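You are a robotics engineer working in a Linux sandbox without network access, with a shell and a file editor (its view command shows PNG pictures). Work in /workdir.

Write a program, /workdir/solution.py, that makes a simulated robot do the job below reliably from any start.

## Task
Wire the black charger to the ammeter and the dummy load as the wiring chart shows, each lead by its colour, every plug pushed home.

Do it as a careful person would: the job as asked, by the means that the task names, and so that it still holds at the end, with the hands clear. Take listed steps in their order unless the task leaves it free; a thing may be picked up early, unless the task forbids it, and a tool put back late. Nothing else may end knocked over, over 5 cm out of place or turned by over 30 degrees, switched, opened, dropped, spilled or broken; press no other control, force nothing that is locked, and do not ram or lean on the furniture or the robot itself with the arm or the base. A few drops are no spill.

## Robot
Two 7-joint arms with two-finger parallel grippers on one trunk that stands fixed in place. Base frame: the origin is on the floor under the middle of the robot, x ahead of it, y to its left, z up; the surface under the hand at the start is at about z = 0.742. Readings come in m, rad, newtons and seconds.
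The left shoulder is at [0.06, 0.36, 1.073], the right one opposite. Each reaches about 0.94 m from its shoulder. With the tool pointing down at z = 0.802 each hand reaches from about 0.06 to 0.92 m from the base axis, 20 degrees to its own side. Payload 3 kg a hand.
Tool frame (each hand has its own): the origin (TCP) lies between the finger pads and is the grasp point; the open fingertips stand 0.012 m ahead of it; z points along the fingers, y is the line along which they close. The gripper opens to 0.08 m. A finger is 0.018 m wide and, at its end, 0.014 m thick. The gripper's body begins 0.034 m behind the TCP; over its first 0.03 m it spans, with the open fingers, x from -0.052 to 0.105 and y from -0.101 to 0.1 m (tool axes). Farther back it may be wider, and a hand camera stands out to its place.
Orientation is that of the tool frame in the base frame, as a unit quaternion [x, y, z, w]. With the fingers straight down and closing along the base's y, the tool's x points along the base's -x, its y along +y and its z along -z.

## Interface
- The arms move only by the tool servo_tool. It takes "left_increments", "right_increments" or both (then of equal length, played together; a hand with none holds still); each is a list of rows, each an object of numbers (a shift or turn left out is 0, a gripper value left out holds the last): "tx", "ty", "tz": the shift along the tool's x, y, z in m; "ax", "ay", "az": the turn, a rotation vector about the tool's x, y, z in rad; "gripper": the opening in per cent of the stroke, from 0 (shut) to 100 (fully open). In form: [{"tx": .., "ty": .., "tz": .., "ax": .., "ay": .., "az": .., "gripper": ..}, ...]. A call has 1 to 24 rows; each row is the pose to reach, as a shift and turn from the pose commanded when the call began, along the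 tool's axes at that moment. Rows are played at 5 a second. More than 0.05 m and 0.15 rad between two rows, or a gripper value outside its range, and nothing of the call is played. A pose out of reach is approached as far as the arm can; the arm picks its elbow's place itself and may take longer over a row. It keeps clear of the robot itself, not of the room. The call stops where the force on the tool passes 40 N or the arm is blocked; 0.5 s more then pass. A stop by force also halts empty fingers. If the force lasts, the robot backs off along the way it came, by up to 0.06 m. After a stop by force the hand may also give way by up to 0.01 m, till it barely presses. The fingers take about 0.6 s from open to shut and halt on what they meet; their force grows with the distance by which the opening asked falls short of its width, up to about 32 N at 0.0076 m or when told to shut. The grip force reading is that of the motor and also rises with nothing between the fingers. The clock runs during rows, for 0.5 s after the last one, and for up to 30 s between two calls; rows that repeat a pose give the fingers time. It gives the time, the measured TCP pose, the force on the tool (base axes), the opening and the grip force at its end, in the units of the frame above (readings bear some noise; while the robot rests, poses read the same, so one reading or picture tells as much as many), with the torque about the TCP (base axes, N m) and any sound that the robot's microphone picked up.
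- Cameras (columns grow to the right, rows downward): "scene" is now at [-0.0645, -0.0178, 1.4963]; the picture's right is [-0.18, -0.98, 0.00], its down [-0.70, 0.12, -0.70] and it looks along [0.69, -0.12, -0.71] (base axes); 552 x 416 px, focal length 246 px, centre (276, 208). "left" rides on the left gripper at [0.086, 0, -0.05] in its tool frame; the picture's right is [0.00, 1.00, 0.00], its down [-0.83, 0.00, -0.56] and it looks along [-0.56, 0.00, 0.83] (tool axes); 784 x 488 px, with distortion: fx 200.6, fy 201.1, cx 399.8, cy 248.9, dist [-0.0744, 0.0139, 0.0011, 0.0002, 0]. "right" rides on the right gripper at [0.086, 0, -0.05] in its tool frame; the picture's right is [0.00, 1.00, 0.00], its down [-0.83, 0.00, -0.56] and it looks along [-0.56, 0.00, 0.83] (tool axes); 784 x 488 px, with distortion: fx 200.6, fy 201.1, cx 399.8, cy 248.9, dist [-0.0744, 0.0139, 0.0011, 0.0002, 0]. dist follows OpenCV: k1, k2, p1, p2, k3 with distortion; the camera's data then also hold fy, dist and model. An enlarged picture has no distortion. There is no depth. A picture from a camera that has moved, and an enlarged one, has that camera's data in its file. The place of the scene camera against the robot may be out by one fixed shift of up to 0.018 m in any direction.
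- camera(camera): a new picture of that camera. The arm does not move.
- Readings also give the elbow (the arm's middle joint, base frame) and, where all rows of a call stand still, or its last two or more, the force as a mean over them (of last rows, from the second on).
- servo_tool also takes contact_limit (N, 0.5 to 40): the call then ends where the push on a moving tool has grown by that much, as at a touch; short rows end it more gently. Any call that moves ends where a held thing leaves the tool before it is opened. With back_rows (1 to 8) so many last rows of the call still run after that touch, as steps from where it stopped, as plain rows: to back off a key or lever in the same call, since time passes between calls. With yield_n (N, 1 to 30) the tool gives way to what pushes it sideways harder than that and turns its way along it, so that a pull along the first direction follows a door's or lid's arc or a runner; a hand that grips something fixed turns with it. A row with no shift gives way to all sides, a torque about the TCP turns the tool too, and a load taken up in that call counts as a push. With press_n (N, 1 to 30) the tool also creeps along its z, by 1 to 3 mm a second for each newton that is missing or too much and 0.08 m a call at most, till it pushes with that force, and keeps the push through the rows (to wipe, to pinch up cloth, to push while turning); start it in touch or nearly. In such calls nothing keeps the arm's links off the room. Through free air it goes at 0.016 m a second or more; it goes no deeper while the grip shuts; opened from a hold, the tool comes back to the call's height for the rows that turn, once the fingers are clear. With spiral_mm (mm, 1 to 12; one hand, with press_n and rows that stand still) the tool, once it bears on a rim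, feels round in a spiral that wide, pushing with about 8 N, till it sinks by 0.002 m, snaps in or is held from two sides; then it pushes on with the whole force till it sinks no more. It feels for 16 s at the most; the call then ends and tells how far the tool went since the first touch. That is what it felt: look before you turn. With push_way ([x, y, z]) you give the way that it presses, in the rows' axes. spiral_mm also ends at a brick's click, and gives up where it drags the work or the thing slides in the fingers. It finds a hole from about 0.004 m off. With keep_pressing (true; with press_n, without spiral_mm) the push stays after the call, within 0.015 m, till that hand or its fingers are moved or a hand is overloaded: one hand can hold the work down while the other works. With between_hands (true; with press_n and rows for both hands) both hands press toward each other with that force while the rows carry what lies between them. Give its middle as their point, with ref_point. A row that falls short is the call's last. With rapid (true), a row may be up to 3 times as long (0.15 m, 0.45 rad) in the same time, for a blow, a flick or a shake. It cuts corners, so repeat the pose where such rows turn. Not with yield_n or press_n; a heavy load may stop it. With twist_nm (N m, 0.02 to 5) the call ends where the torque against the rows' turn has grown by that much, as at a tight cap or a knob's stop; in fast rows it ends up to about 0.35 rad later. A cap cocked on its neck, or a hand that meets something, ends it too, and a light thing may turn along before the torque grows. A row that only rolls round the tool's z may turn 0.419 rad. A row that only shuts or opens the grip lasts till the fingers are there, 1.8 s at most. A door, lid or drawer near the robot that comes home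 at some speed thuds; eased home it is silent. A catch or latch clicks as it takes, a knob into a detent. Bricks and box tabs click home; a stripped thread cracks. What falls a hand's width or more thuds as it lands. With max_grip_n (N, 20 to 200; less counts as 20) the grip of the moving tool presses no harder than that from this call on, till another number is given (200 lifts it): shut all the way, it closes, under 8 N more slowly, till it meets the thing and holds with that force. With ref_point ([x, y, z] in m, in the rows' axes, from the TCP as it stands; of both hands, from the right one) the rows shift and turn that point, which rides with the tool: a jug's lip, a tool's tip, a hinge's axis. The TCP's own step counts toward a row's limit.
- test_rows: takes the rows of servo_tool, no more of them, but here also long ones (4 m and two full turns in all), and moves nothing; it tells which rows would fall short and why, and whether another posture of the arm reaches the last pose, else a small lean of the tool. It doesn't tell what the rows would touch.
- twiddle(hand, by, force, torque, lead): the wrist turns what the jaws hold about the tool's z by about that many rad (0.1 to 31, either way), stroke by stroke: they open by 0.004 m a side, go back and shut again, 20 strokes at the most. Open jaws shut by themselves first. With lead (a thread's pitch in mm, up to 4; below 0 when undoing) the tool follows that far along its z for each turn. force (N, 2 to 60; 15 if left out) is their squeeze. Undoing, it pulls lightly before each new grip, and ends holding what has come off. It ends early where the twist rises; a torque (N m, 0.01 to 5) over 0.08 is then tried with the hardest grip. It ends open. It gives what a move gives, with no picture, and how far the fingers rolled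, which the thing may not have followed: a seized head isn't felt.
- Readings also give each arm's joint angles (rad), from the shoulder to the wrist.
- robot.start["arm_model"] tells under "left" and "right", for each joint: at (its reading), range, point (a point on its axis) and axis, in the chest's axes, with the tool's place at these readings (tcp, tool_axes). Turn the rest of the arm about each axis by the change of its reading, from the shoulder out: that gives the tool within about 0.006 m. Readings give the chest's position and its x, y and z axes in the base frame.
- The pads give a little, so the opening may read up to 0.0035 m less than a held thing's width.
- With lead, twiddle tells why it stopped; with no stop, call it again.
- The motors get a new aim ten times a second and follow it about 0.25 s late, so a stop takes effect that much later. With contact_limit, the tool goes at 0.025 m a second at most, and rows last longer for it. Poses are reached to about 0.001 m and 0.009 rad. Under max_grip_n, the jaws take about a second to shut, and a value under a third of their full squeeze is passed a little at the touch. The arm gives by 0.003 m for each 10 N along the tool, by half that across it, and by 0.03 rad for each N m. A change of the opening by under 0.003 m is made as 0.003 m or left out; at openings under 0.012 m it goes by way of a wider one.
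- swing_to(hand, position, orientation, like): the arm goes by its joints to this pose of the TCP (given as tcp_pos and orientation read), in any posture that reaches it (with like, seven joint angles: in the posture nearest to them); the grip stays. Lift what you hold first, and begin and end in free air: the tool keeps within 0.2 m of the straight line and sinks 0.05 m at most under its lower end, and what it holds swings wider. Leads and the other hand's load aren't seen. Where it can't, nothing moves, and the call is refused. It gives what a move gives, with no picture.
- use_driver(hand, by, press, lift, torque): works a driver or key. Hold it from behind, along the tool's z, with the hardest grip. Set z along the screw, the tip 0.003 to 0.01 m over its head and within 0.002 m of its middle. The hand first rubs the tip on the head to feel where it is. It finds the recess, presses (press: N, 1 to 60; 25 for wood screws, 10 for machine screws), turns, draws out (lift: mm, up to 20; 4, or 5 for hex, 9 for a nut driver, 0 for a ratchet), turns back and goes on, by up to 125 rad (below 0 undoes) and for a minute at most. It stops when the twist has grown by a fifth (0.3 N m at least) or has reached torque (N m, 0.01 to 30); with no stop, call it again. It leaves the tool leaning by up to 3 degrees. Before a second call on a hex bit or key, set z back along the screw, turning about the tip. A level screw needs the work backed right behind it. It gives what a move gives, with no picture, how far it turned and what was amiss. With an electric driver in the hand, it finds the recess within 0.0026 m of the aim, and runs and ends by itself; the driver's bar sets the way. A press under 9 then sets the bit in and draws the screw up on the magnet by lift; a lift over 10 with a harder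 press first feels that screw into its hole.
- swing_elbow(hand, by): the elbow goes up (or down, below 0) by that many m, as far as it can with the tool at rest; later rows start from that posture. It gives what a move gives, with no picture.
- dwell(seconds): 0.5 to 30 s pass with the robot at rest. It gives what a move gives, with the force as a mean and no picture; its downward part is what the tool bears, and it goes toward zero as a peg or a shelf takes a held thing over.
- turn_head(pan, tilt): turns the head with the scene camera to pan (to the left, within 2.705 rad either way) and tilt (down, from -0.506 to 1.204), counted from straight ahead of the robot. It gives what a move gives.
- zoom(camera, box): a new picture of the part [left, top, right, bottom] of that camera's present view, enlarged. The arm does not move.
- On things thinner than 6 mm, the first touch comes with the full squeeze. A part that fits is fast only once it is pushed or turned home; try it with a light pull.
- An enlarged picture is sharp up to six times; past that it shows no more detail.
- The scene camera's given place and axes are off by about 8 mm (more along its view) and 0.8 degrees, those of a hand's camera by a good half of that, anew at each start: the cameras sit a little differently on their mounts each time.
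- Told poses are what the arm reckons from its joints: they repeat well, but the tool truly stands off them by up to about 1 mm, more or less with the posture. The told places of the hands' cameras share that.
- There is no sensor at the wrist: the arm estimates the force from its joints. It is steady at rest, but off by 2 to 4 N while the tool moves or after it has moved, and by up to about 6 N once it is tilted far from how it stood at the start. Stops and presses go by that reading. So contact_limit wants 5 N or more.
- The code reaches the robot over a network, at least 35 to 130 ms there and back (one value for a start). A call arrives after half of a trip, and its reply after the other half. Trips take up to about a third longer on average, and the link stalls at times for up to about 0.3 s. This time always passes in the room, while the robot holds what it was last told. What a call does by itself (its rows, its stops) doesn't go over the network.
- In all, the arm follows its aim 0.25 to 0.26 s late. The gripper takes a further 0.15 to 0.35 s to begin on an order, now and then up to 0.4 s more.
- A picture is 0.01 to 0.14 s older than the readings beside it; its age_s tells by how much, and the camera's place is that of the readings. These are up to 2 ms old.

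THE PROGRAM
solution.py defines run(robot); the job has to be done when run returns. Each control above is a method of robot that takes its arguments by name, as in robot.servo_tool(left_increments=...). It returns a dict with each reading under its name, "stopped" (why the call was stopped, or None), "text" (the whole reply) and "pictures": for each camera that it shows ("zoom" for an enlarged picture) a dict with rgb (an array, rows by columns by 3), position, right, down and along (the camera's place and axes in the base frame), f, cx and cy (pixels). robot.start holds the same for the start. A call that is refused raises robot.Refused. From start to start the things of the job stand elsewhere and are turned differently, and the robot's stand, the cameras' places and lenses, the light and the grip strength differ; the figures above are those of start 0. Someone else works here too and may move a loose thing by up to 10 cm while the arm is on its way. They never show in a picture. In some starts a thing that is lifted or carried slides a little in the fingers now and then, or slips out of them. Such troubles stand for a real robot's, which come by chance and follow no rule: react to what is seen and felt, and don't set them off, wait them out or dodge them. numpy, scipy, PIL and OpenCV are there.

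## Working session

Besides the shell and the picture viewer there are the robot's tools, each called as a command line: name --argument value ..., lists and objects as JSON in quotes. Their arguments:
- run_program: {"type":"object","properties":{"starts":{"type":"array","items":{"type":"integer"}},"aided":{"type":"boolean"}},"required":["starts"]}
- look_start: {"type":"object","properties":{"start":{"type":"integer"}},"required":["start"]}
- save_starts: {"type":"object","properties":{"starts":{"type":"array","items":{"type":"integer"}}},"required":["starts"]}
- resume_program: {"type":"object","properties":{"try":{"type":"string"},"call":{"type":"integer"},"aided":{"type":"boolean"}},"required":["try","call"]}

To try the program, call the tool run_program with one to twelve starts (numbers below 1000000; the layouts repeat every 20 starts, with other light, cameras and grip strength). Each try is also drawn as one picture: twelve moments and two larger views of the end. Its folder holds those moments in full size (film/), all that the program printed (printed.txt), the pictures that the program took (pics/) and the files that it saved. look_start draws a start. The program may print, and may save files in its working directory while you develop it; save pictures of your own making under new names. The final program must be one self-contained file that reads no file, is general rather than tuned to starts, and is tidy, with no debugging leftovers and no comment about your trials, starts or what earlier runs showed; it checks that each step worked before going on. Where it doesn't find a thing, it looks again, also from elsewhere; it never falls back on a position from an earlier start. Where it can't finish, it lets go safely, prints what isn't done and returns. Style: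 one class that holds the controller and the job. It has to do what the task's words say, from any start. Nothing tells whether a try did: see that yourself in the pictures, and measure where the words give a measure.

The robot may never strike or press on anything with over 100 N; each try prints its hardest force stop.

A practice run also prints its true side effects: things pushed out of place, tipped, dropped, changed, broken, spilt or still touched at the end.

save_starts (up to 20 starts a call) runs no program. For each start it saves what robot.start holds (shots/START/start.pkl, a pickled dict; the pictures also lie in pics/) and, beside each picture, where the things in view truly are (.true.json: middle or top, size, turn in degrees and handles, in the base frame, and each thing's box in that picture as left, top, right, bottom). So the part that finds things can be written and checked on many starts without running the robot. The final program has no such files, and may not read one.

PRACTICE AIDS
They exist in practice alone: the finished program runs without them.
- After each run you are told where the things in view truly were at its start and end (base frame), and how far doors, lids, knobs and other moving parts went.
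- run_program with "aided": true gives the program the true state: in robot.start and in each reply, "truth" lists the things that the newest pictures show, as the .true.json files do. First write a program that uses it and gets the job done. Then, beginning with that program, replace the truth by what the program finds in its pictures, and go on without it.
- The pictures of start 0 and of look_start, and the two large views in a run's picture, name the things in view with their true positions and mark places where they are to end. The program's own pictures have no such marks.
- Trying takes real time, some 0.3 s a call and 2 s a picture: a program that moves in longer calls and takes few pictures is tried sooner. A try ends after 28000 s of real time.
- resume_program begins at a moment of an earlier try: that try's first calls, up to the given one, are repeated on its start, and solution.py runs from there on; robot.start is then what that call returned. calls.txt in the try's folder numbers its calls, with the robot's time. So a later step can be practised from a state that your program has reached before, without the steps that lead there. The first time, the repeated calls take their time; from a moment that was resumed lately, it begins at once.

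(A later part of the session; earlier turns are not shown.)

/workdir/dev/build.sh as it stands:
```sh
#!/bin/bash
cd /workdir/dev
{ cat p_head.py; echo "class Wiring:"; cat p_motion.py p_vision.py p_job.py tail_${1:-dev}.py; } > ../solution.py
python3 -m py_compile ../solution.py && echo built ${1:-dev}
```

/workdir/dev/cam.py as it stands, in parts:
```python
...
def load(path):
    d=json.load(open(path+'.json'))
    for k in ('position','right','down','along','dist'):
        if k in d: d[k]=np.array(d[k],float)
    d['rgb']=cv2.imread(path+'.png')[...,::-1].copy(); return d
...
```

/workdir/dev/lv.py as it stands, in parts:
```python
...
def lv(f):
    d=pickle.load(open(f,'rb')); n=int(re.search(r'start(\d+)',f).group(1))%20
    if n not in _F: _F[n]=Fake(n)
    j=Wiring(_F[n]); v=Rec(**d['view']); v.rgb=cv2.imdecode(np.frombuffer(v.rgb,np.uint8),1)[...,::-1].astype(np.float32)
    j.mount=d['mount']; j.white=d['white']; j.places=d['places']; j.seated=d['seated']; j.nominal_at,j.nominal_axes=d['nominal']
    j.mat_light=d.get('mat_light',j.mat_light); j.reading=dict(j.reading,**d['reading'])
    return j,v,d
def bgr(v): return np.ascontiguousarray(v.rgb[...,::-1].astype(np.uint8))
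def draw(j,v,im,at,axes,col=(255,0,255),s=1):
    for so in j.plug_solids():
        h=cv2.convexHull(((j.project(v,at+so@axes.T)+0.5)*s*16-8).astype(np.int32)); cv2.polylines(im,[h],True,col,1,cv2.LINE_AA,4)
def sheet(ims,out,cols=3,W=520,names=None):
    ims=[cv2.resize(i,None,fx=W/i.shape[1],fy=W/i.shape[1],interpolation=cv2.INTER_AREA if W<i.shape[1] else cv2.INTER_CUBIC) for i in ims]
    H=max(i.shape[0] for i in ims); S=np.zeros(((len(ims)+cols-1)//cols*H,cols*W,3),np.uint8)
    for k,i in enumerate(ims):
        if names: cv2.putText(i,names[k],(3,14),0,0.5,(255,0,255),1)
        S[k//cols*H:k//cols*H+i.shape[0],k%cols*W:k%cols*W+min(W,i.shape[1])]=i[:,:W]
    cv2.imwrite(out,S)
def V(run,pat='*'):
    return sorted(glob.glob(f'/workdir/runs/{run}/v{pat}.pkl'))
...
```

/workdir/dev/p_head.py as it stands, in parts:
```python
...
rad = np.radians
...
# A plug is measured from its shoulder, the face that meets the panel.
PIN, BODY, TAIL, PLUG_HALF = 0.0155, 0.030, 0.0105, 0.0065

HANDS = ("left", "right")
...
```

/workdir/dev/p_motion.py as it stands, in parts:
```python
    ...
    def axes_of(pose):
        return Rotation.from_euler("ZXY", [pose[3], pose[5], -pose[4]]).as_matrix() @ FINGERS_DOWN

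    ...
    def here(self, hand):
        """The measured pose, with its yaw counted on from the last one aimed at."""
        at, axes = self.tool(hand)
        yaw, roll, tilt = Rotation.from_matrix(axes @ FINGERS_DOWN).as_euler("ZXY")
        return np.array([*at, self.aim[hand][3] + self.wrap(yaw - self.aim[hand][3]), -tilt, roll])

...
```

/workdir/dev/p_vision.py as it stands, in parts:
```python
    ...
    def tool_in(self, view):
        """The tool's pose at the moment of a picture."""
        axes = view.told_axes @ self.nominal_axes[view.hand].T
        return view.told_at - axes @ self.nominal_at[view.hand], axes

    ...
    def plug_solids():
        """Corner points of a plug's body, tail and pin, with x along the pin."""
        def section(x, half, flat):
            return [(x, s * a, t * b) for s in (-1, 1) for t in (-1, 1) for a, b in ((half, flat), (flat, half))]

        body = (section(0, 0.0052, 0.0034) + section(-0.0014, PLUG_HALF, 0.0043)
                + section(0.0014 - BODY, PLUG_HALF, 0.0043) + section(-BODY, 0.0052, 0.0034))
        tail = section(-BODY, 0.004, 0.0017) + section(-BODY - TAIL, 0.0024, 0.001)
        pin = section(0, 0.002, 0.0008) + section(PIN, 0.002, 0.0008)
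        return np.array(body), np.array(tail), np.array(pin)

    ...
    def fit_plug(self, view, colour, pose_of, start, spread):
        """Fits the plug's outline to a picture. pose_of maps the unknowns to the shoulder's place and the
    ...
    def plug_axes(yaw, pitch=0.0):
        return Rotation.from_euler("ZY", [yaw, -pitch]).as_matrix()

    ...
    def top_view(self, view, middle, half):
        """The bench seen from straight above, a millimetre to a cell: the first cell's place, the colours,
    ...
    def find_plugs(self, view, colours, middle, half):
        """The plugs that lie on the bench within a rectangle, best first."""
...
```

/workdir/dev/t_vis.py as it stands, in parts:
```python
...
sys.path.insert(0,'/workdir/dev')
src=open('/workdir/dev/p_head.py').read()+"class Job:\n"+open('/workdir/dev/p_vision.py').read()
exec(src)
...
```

View /workdir/pics/s.png

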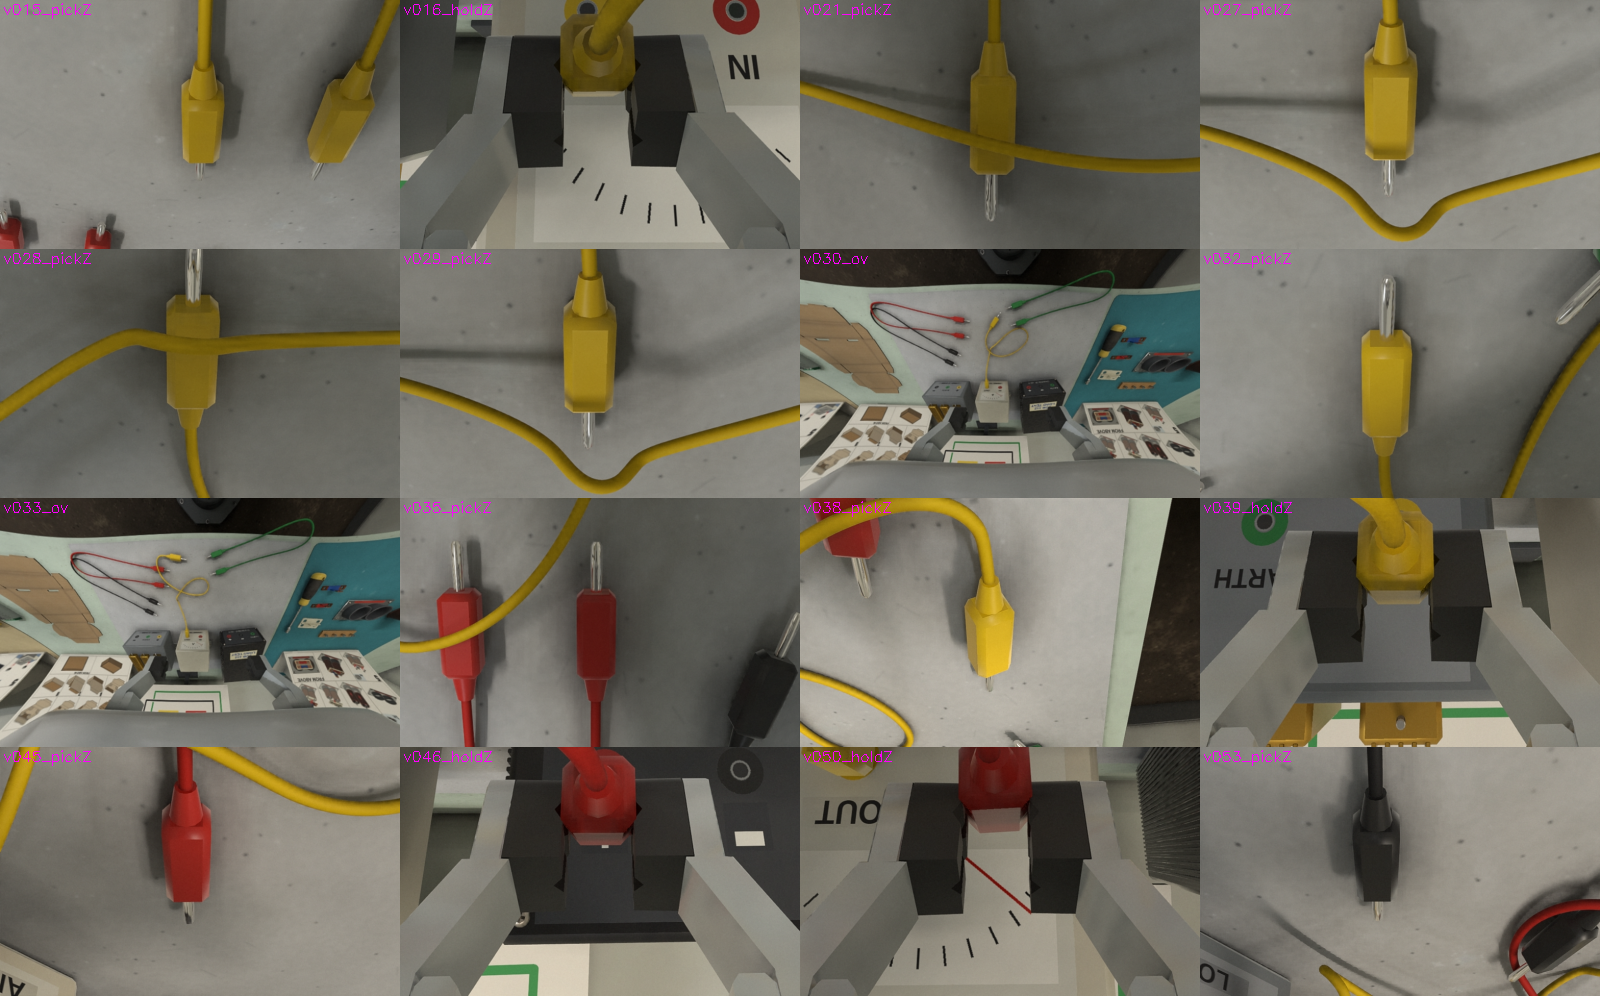

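```bash
cd /workdir && cat > dev/t1.py <<'E'
from lv import *
ims=[]
for n,h in ((16,[22.4,-9.2,31.2]),(39,[19.6,-8.3,26.3]),(46,[22,-9.5,27.9]),(50,[21.6,-13.5,25.2])):
    j,v,d=lv(V('009_start1','%03d_*'%n)[0]); im=bgr(v)
    at,ax=j.tool_in(v)
    F=ax@j.axes_of(np.array([0,0,0,0,rad(h[2]),0])).T
    draw(j,v,im,at+F@[h[0]/1000,0,h[1]/1000],F)
    print(v.focal,v.centre)
    ims.append(cv2.resize(bgr(v)[:260,250:530],None,fx=1.43,fy=1.43,interpolation=cv2.INTER_CUBIC)); ims.append(cv2.resize(im[:260,250:530],None,fx=1.43,fy=1.43))
sheet(ims,'/workdir/pics/s.png',4,400)
j,v,d=lv(V('009_start1','053_*')[0])
p=d['points']; c=p
corner,rgb,ground,seen=j.top_view(v,c,(0.05,0.05))
print(j.find_plugs(v,['black'],c,(0.05,0.05)))
print(j.fit_plug(v,'black',j.lying,[0.627,-0.221,rad(58)],[0.005,0.005,0.3]))
print(v.rgb[200,290:420:4].max(-1))
E
cd dev && python3 t1.py
```

```text
[989.9 989.9] [ 349.2 -232.5]
[978.6 978.6] [ 412.  -234.9]
[978.6 978.6] [ 417.  -234.9]
[979.6 979.6] [ 412.  -230.1]
[namespace(colour='black', at=array([ 0.6107, -0.2525,  0.7485]), yaw=np.float64(-2.033302654469737), misfit=0.20555009552158549, doubt=0.37053691655393095)]
(array([ 0.626 , -0.2228,  1.0738]), 0.18743606750419284)
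[ 61.  63.  58.  29.  29.  31.  34.  38.  38.  36.  39.  35.  38.  40.  37.  39.  40.  40.  40.  37.  40.  40.  57.  49.  44.  48.  90. 101. 102. 108. 112. 116. 121.]
```

View /workdir/pics/s.png

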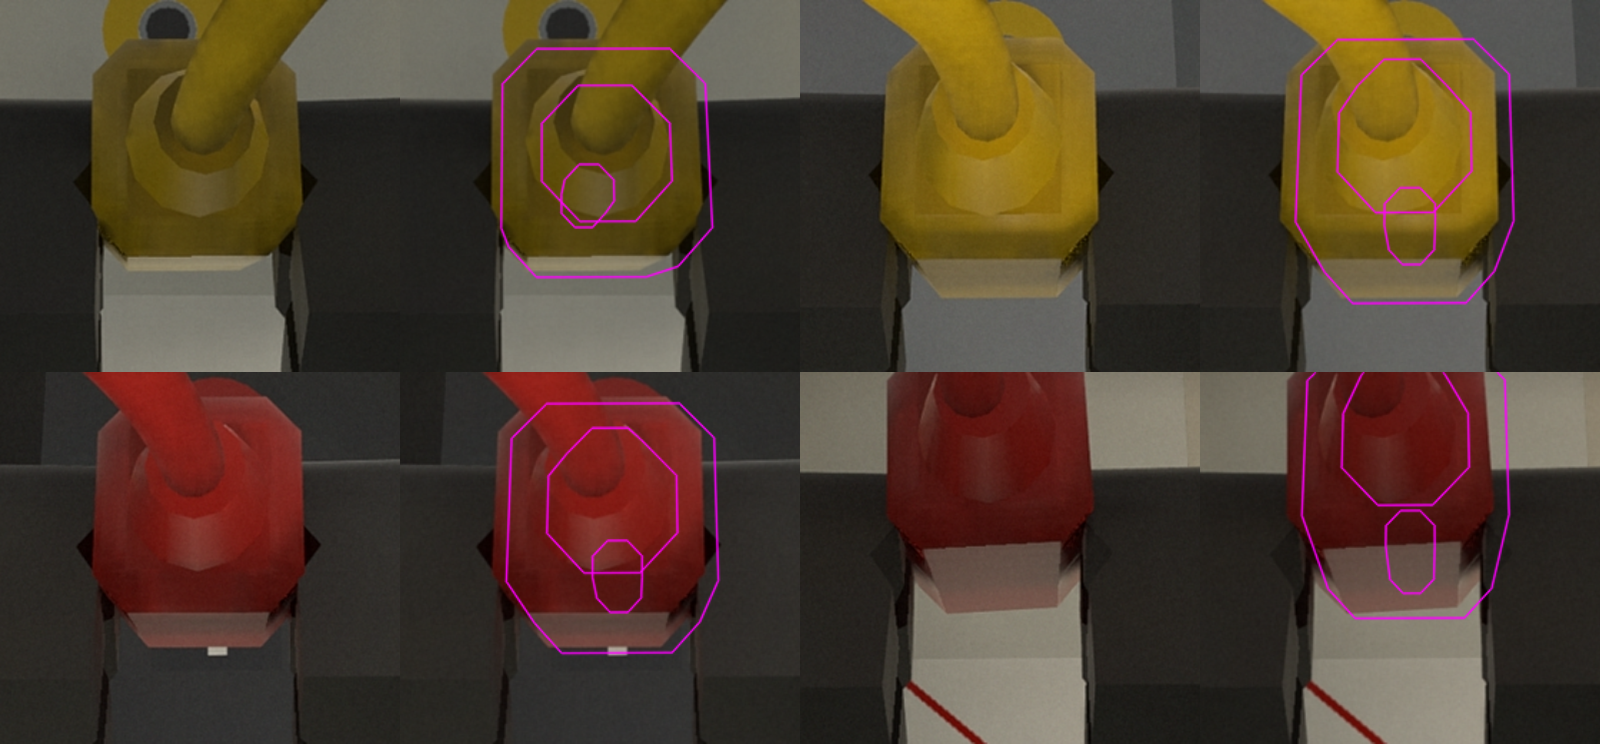

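```bash
cd /workdir/dev && cat > t2.py <<'E'
from lv import *
for f in V(sys.argv[1])[:int(sys.argv[2])]:
    if 'ovZ' in f: continue
    j,v,d=lv(f); h=v.hand; r=d['reading']
    p=j.here(h)
    print(f.split('/')[-1][:-4].ljust(11),h[0],np.r_[p[:3].round(2),np.degrees(p[3:5]).round()].tolist(),np.round(r[h+'_joint angles'],1).tolist(),np.round(r[h+'_elbow'],2).tolist())
E
python3 t2.py 009_start1 56; python3 -c "
import pickle;s=pickle.load(open('/workdir/shots/0/start.pkl','rb'));print(s['arm_model']['left'])"
```

```text
v001_dev    r [0.46, -0.0, 1.01, -0.0, 15.0] [0.2, -0.1, 0.5, 2.3, -0.3, 0.7, 1.0] [0.1, -0.31, 1.39]
v002_devZ   r [0.46, -0.0, 1.01, -0.0, 15.0] [0.2, -0.1, 0.5, 2.3, -0.3, 0.7, 1.0] [0.1, -0.31, 1.39]
v003_cal    r [0.54, -0.17, 0.97, 0.0, -0.0] [0.1, 0.0, 0.3, 2.3, -0.0, 0.8, 0.4] [0.15, -0.33, 1.39]
v004_cal    r [0.62, -0.2, 0.89, 50.0, 0.0] [-0.0, 0.4, 0.3, 2.1, -0.2, 0.7, -0.5] [0.25, -0.34, 1.34]
v005_cal    r [0.59, -0.17, 0.82, -0.0, 25.0] [0.8, 0.5, -0.4, 2.4, -0.2, -0.1, 0.6] [0.24, -0.23, 1.32]
v006_cal    r [0.59, -0.12, 0.85, -35.0, 20.0] [1.2, 0.5, -0.7, 2.2, 0.0, 0.4, 1.1] [0.19, -0.18, 1.31]
v007_cal    r [0.64, -0.17, 0.87, 0.0, -15.0] [0.5, 0.6, -0.3, 1.7, 0.3, 1.1, 0.1] [0.28, -0.25, 1.29]
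v008_cal    l [0.53, 0.01, 0.97, 0.0, -0.0] [0.4, 0.2, 0.2, 2.0, -0.1, 0.9, 0.7] [0.19, 0.28, 1.36]
v009_cal    l [0.62, 0.05, 0.89, -50.0, -0.0] [0.3, 0.5, 0.3, 1.9, -0.2, 0.8, -0.2] [0.27, 0.28, 1.31]
v010_cal    l [0.59, 0.01, 0.82, 0.0, 25.0] [1.0, 0.6, -0.4, 2.1, -0.4, 0.1, 1.1] [0.22, 0.18, 1.29]
v011_cal    l [0.59, -0.03, 0.85, 35.0, 20.0] [1.1, 0.6, -0.4, 1.9, -0.2, 0.6, 1.5] [0.21, 0.16, 1.28]
v012_cal    l [0.64, 0.01, 0.87, 0.0, -15.0] [0.5, 0.8, -0.0, 1.4, 0.2, 1.2, 0.4] [0.3, 0.22, 1.25]
v013_ov     l [0.54, -0.03, 1.02, -0.0, 0.0] [0.7, 0.3, -0.0, 1.9, 0.0, 1.0, 0.7] [0.18, 0.26, 1.36]
v015_pickZ  l [0.57, -0.06, 0.84, -84.0, 31.0] [0.0, 0.7, 0.7, 2.0, 0.1, 0.2, -1.1] [0.32, 0.31, 1.27]
v016_holdZ  l [0.64, -0.1, 0.81, -0.0, 31.0] [1.4, 1.1, -0.8, 1.7, 0.6, 0.3, 0.5] [0.17, 0.07, 1.18]
v017_ov     l [0.54, -0.04, 1.02, -0.0, -0.0] [1.5, 0.4, -0.9, 1.8, 0.4, 1.1, 0.4] [0.14, 0.19, 1.34]
v019_ov     l [0.54, -0.04, 1.02, 0.0, -0.0] [1.5, 0.4, -1.0, 1.8, 0.4, 1.1, 0.4] [0.13, 0.18, 1.34]
v021_pickZ  l [0.57, -0.06, 0.84, -123.0, -20.0] [1.2, 0.8, -0.6, 1.7, 0.0, 0.8, -1.4] [0.19, 0.12, 1.25]
v022_ov     l [0.54, -0.04, 1.02, -0.0, -0.0] [1.5, 0.4, -1.0, 1.8, 0.4, 1.1, 0.4] [0.13, 0.18, 1.34]
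v024_pickZ  l [0.57, -0.06, 0.84, -126.0, -20.0] [1.2, 0.8, -0.6, 1.7, 0.0, 0.8, -1.4] [0.19, 0.12, 1.25]
v025_ov     l [0.54, -0.04, 1.02, -0.0, -0.0] [1.5, 0.4, -0.9, 1.8, 0.4, 1.1, 0.4] [0.14, 0.19, 1.34]
v027_pickZ  l [0.57, -0.06, 0.84, -133.0, 8.0] [0.9, 0.7, -0.3, 1.7, 0.5, 0.8, -2.0] [0.24, 0.17, 1.27]
v028_pickZ  l [0.57, -0.06, 0.84, 47.0, 8.0] [1.5, 1.0, -0.9, 1.7, 0.8, 0.9, 1.1] [0.14, 0.08, 1.21]
v029_pickZ  l [0.58, -0.06, 0.84, -133.0, 8.0] [0.9, 0.7, -0.3, 1.7, 0.4, 0.8, -2.0] [0.24, 0.17, 1.27]
v030_ov     l [0.54, -0.04, 1.02, 0.0, -0.0] [1.6, 0.5, -1.0, 1.8, 0.5, 1.1, 0.4] [0.13, 0.18, 1.34]
v032_pickZ  l [0.49, -0.07, 0.84, -36.0, 8.0] [1.5, 0.6, -0.7, 2.1, 0.7, 0.5, -0.3] [0.13, 0.13, 1.3]
v033_ov     l [0.54, -0.04, 1.02, -0.0, -0.0] [1.5, 0.4, -0.9, 1.8, 0.4, 1.1, 0.5] [0.14, 0.2, 1.34]
v035_pickZ  l [0.53, -0.18, 0.84, -100.0, -20.0] [1.2, 1.0, -0.5, 1.2, 0.1, 1.3, -0.9] [0.2, 0.09, 1.18]
v036_ov     l [0.54, -0.04, 1.02, 0.0, 0.0] [1.5, 0.4, -0.9, 1.8, 0.4, 1.1, 0.5] [0.14, 0.19, 1.34]
v038_pickZ  r [0.45, -0.12, 0.84, 80.0, 27.0] [2.4, -0.5, -2.0, 2.7, 0.0, -0.0, -1.2] [0.24, -0.42, 1.34]
v039_holdZ  r [0.64, -0.21, 0.81, 1.0, 27.0] [2.2, -1.2, -1.9, 2.2, -2.0, 0.9, 1.4] [0.3, -0.56, 1.16]
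v040_ov     r [0.54, -0.12, 1.02, 0.0, -0.0] [2.2, -1.0, -1.4, 2.1, -1.0, 1.4, 1.2] [0.29, -0.52, 1.24]
v042_pickZ  r [0.61, -0.06, 0.84, 52.0, 27.0] [2.4, -1.4, -1.9, 2.0, -1.7, 0.8, 0.4] [0.34, -0.53, 1.12]
v043_ov     r [0.54, -0.12, 1.02, 0.0, 0.0] [2.2, -1.0, -1.4, 2.1, -1.0, 1.4, 1.2] [0.28, -0.52, 1.25]
v045_pickZ  r [0.61, -0.06, 0.84, 52.0, 27.0] [2.4, -1.3, -1.9, 2.1, -1.7, 0.8, 0.4] [0.34, -0.52, 1.12]
v046_holdZ  r [0.64, 0.05, 0.81, 7.0, 27.0] [2.8, -1.4, -1.9, 1.7, -1.9, 1.1, 1.4] [0.38, -0.39, 1.11]
v047_ov     r [0.54, -0.12, 1.02, -0.0, 0.0] [2.3, -1.3, -1.3, 2.1, -1.2, 1.6, 1.2] [0.32, -0.54, 1.18]
v049_pickZ  r [0.48, -0.17, 0.84, 66.0, 31.0] [1.8, -1.4, -1.9, 2.6, -1.8, 0.8, 0.1] [0.2, -0.65, 1.09]
v050_holdZ  r [0.64, -0.05, 0.81, 0.0, 31.0] [2.5, -1.5, -1.8, 2.0, -2.1, 1.2, 1.5] [0.36, -0.48, 1.09]
v051_ov     r [0.54, -0.12, 1.02, 0.0, -0.0] [2.3, -1.3, -1.3, 2.1, -1.2, 1.6, 1.2] [0.31, -0.54, 1.18]
v053_pickZ  r [0.62, -0.24, 0.84, 58.0, 31.0] [1.9, -1.5, -1.8, 2.2, -1.6, 0.8, -0.1] [0.23, -0.64, 1.09]
v054_ov     r [0.54, -0.12, 1.02, 0.0, -0.0] [2.2, -0.9, -1.5, 2.1, -1.0, 1.4, 1.1] [0.27, -0.51, 1.27]
v056_pickZ  r [0.62, -0.24, 0.84, 58.0, 31.0] [1.9, -1.4, -1.9, 2.2, -1.5, 0.7, -0.1] [0.24, -0.63, 1.1]
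{'at': [0.39654, -0.1295, 0.09739, 2.08846, 0.01292, 1.18264, 0.4866], 'range': [[-2.86234, 2.86234], [-1.72788, 1.72788], [-2.86234, 2.86234], [0.10472, 3.03687], [-2.86234, 2.86234], [-0.57596, 3.12414], [-3.64774, 2.07694]], 'point': [[0.06, 0.36, 0.0], [0.06, 0.36, 0.0], [0.0223, 0.3758, 0.3134], [0.0943, 0.3369, 0.324], [0.4353, 0.1547, 0.2547], [0.4353, 0.1547, 0.2547], [0.513, 0.1135, 0.1477]], 'axis': [[0.0, 0.0, -1.0], [0.3863, 0.9224, 0.0], [0.1192, -0.0499, -0.9916], [0.4733, 0.8808, 0.0126], [-0.8174, 0.4338, 0.379], [0.4691, 0.8832, 0.0006], [0.0003, -0.0008, 1.0]], 'slides': [False, False, False, False, False, False, False], 'tcp': [0.513, 0.1136, 0.0477], 'tool_axes': [[-1.0, 0.0015, 0.0003], [0.0015, 1.0, 0.0008], [-0.0003, 0.0008, -1.0]]}
```

```bash
cd /workdir && python3 - <<'E'
s=open('dev/p_vision.py').read()
a=s.index('        body = (section(0, 0.0052'); b=s.index('        pin = section(0')
s=s[:a]+'''        body = (section(0, FLAT, FLAT) + section(-CHAMFER, PLUG_HALF, FLAT)
                + section(CHAMFER - BODY, PLUG_HALF, FLAT) + section(-BODY, FLAT, FLAT))
        tail = section(-BODY, 0.004, 0.0017) + section(-BODY - TAIL, 0.0026, 0.0011)
'''+s[b:]
open('dev/p_vision.py','w').write(s)
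s=open('dev/p_head.py').read()
s=s.replace("PIN, BODY, TAIL, PLUG_HALF = 0.0155, 0.030, 0.0105, 0.0065\n","PIN, BODY, TAIL = 0.0155, 0.030, 0.0105\nPLUG_HALF, CHAMFER = 0.0065, 0.0022\nFLAT = PLUG_HALF - CHAMFER\n")
open('dev/p_head.py','w').write(s)
E
dev/build.sh; cd dev; cat > t1.py <<'E'
from lv import *
ims=[]
for n,c in ((32,'yellow'),(35,'red'),(29,'yellow'),(53,'black')):
    j,v,d=lv(V('009_start1','%03d_*'%n)[0]); im=bgr(v)
    P=j.find_plugs(v,[c],d['points'],(0.05,0.05)); p=min(P,key=lambda p:np.linalg.norm(p.at-d['points']))
    print(p)
    draw(j,v,im,p.at,j.plug_axes(p.yaw))
    ims+= [im[30:430,280:480],bgr(v)[30:430,280:480]]
sheet(ims,'/workdir/pics/s.png',4,400)
E
python3 t1.py
```

```text
built dev
namespace(colour='yellow', at=array([ 0.4778, -0.0573,  0.7485]), yaw=np.float64(2.515847649054887), misfit=0.047247591917800265, doubt=0.12417066884087719)
namespace(colour='red', at=array([ 0.5287, -0.1622,  0.7485]), yaw=np.float64(1.3878968074753706), misfit=0.05220165086723915, doubt=0.16758626625185455)
namespace(colour='yellow', at=array([ 0.5633, -0.0732,  0.7485]), yaw=np.float64(-2.323826545509844), misfit=0.04667570718702189, doubt=0.296212725752437)
namespace(colour='black', at=array([ 0.6106, -0.2528,  0.7485]), yaw=np.float64(-2.031559365205066), misfit=0.20302882616228937, doubt=0.37438617112185735)
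```

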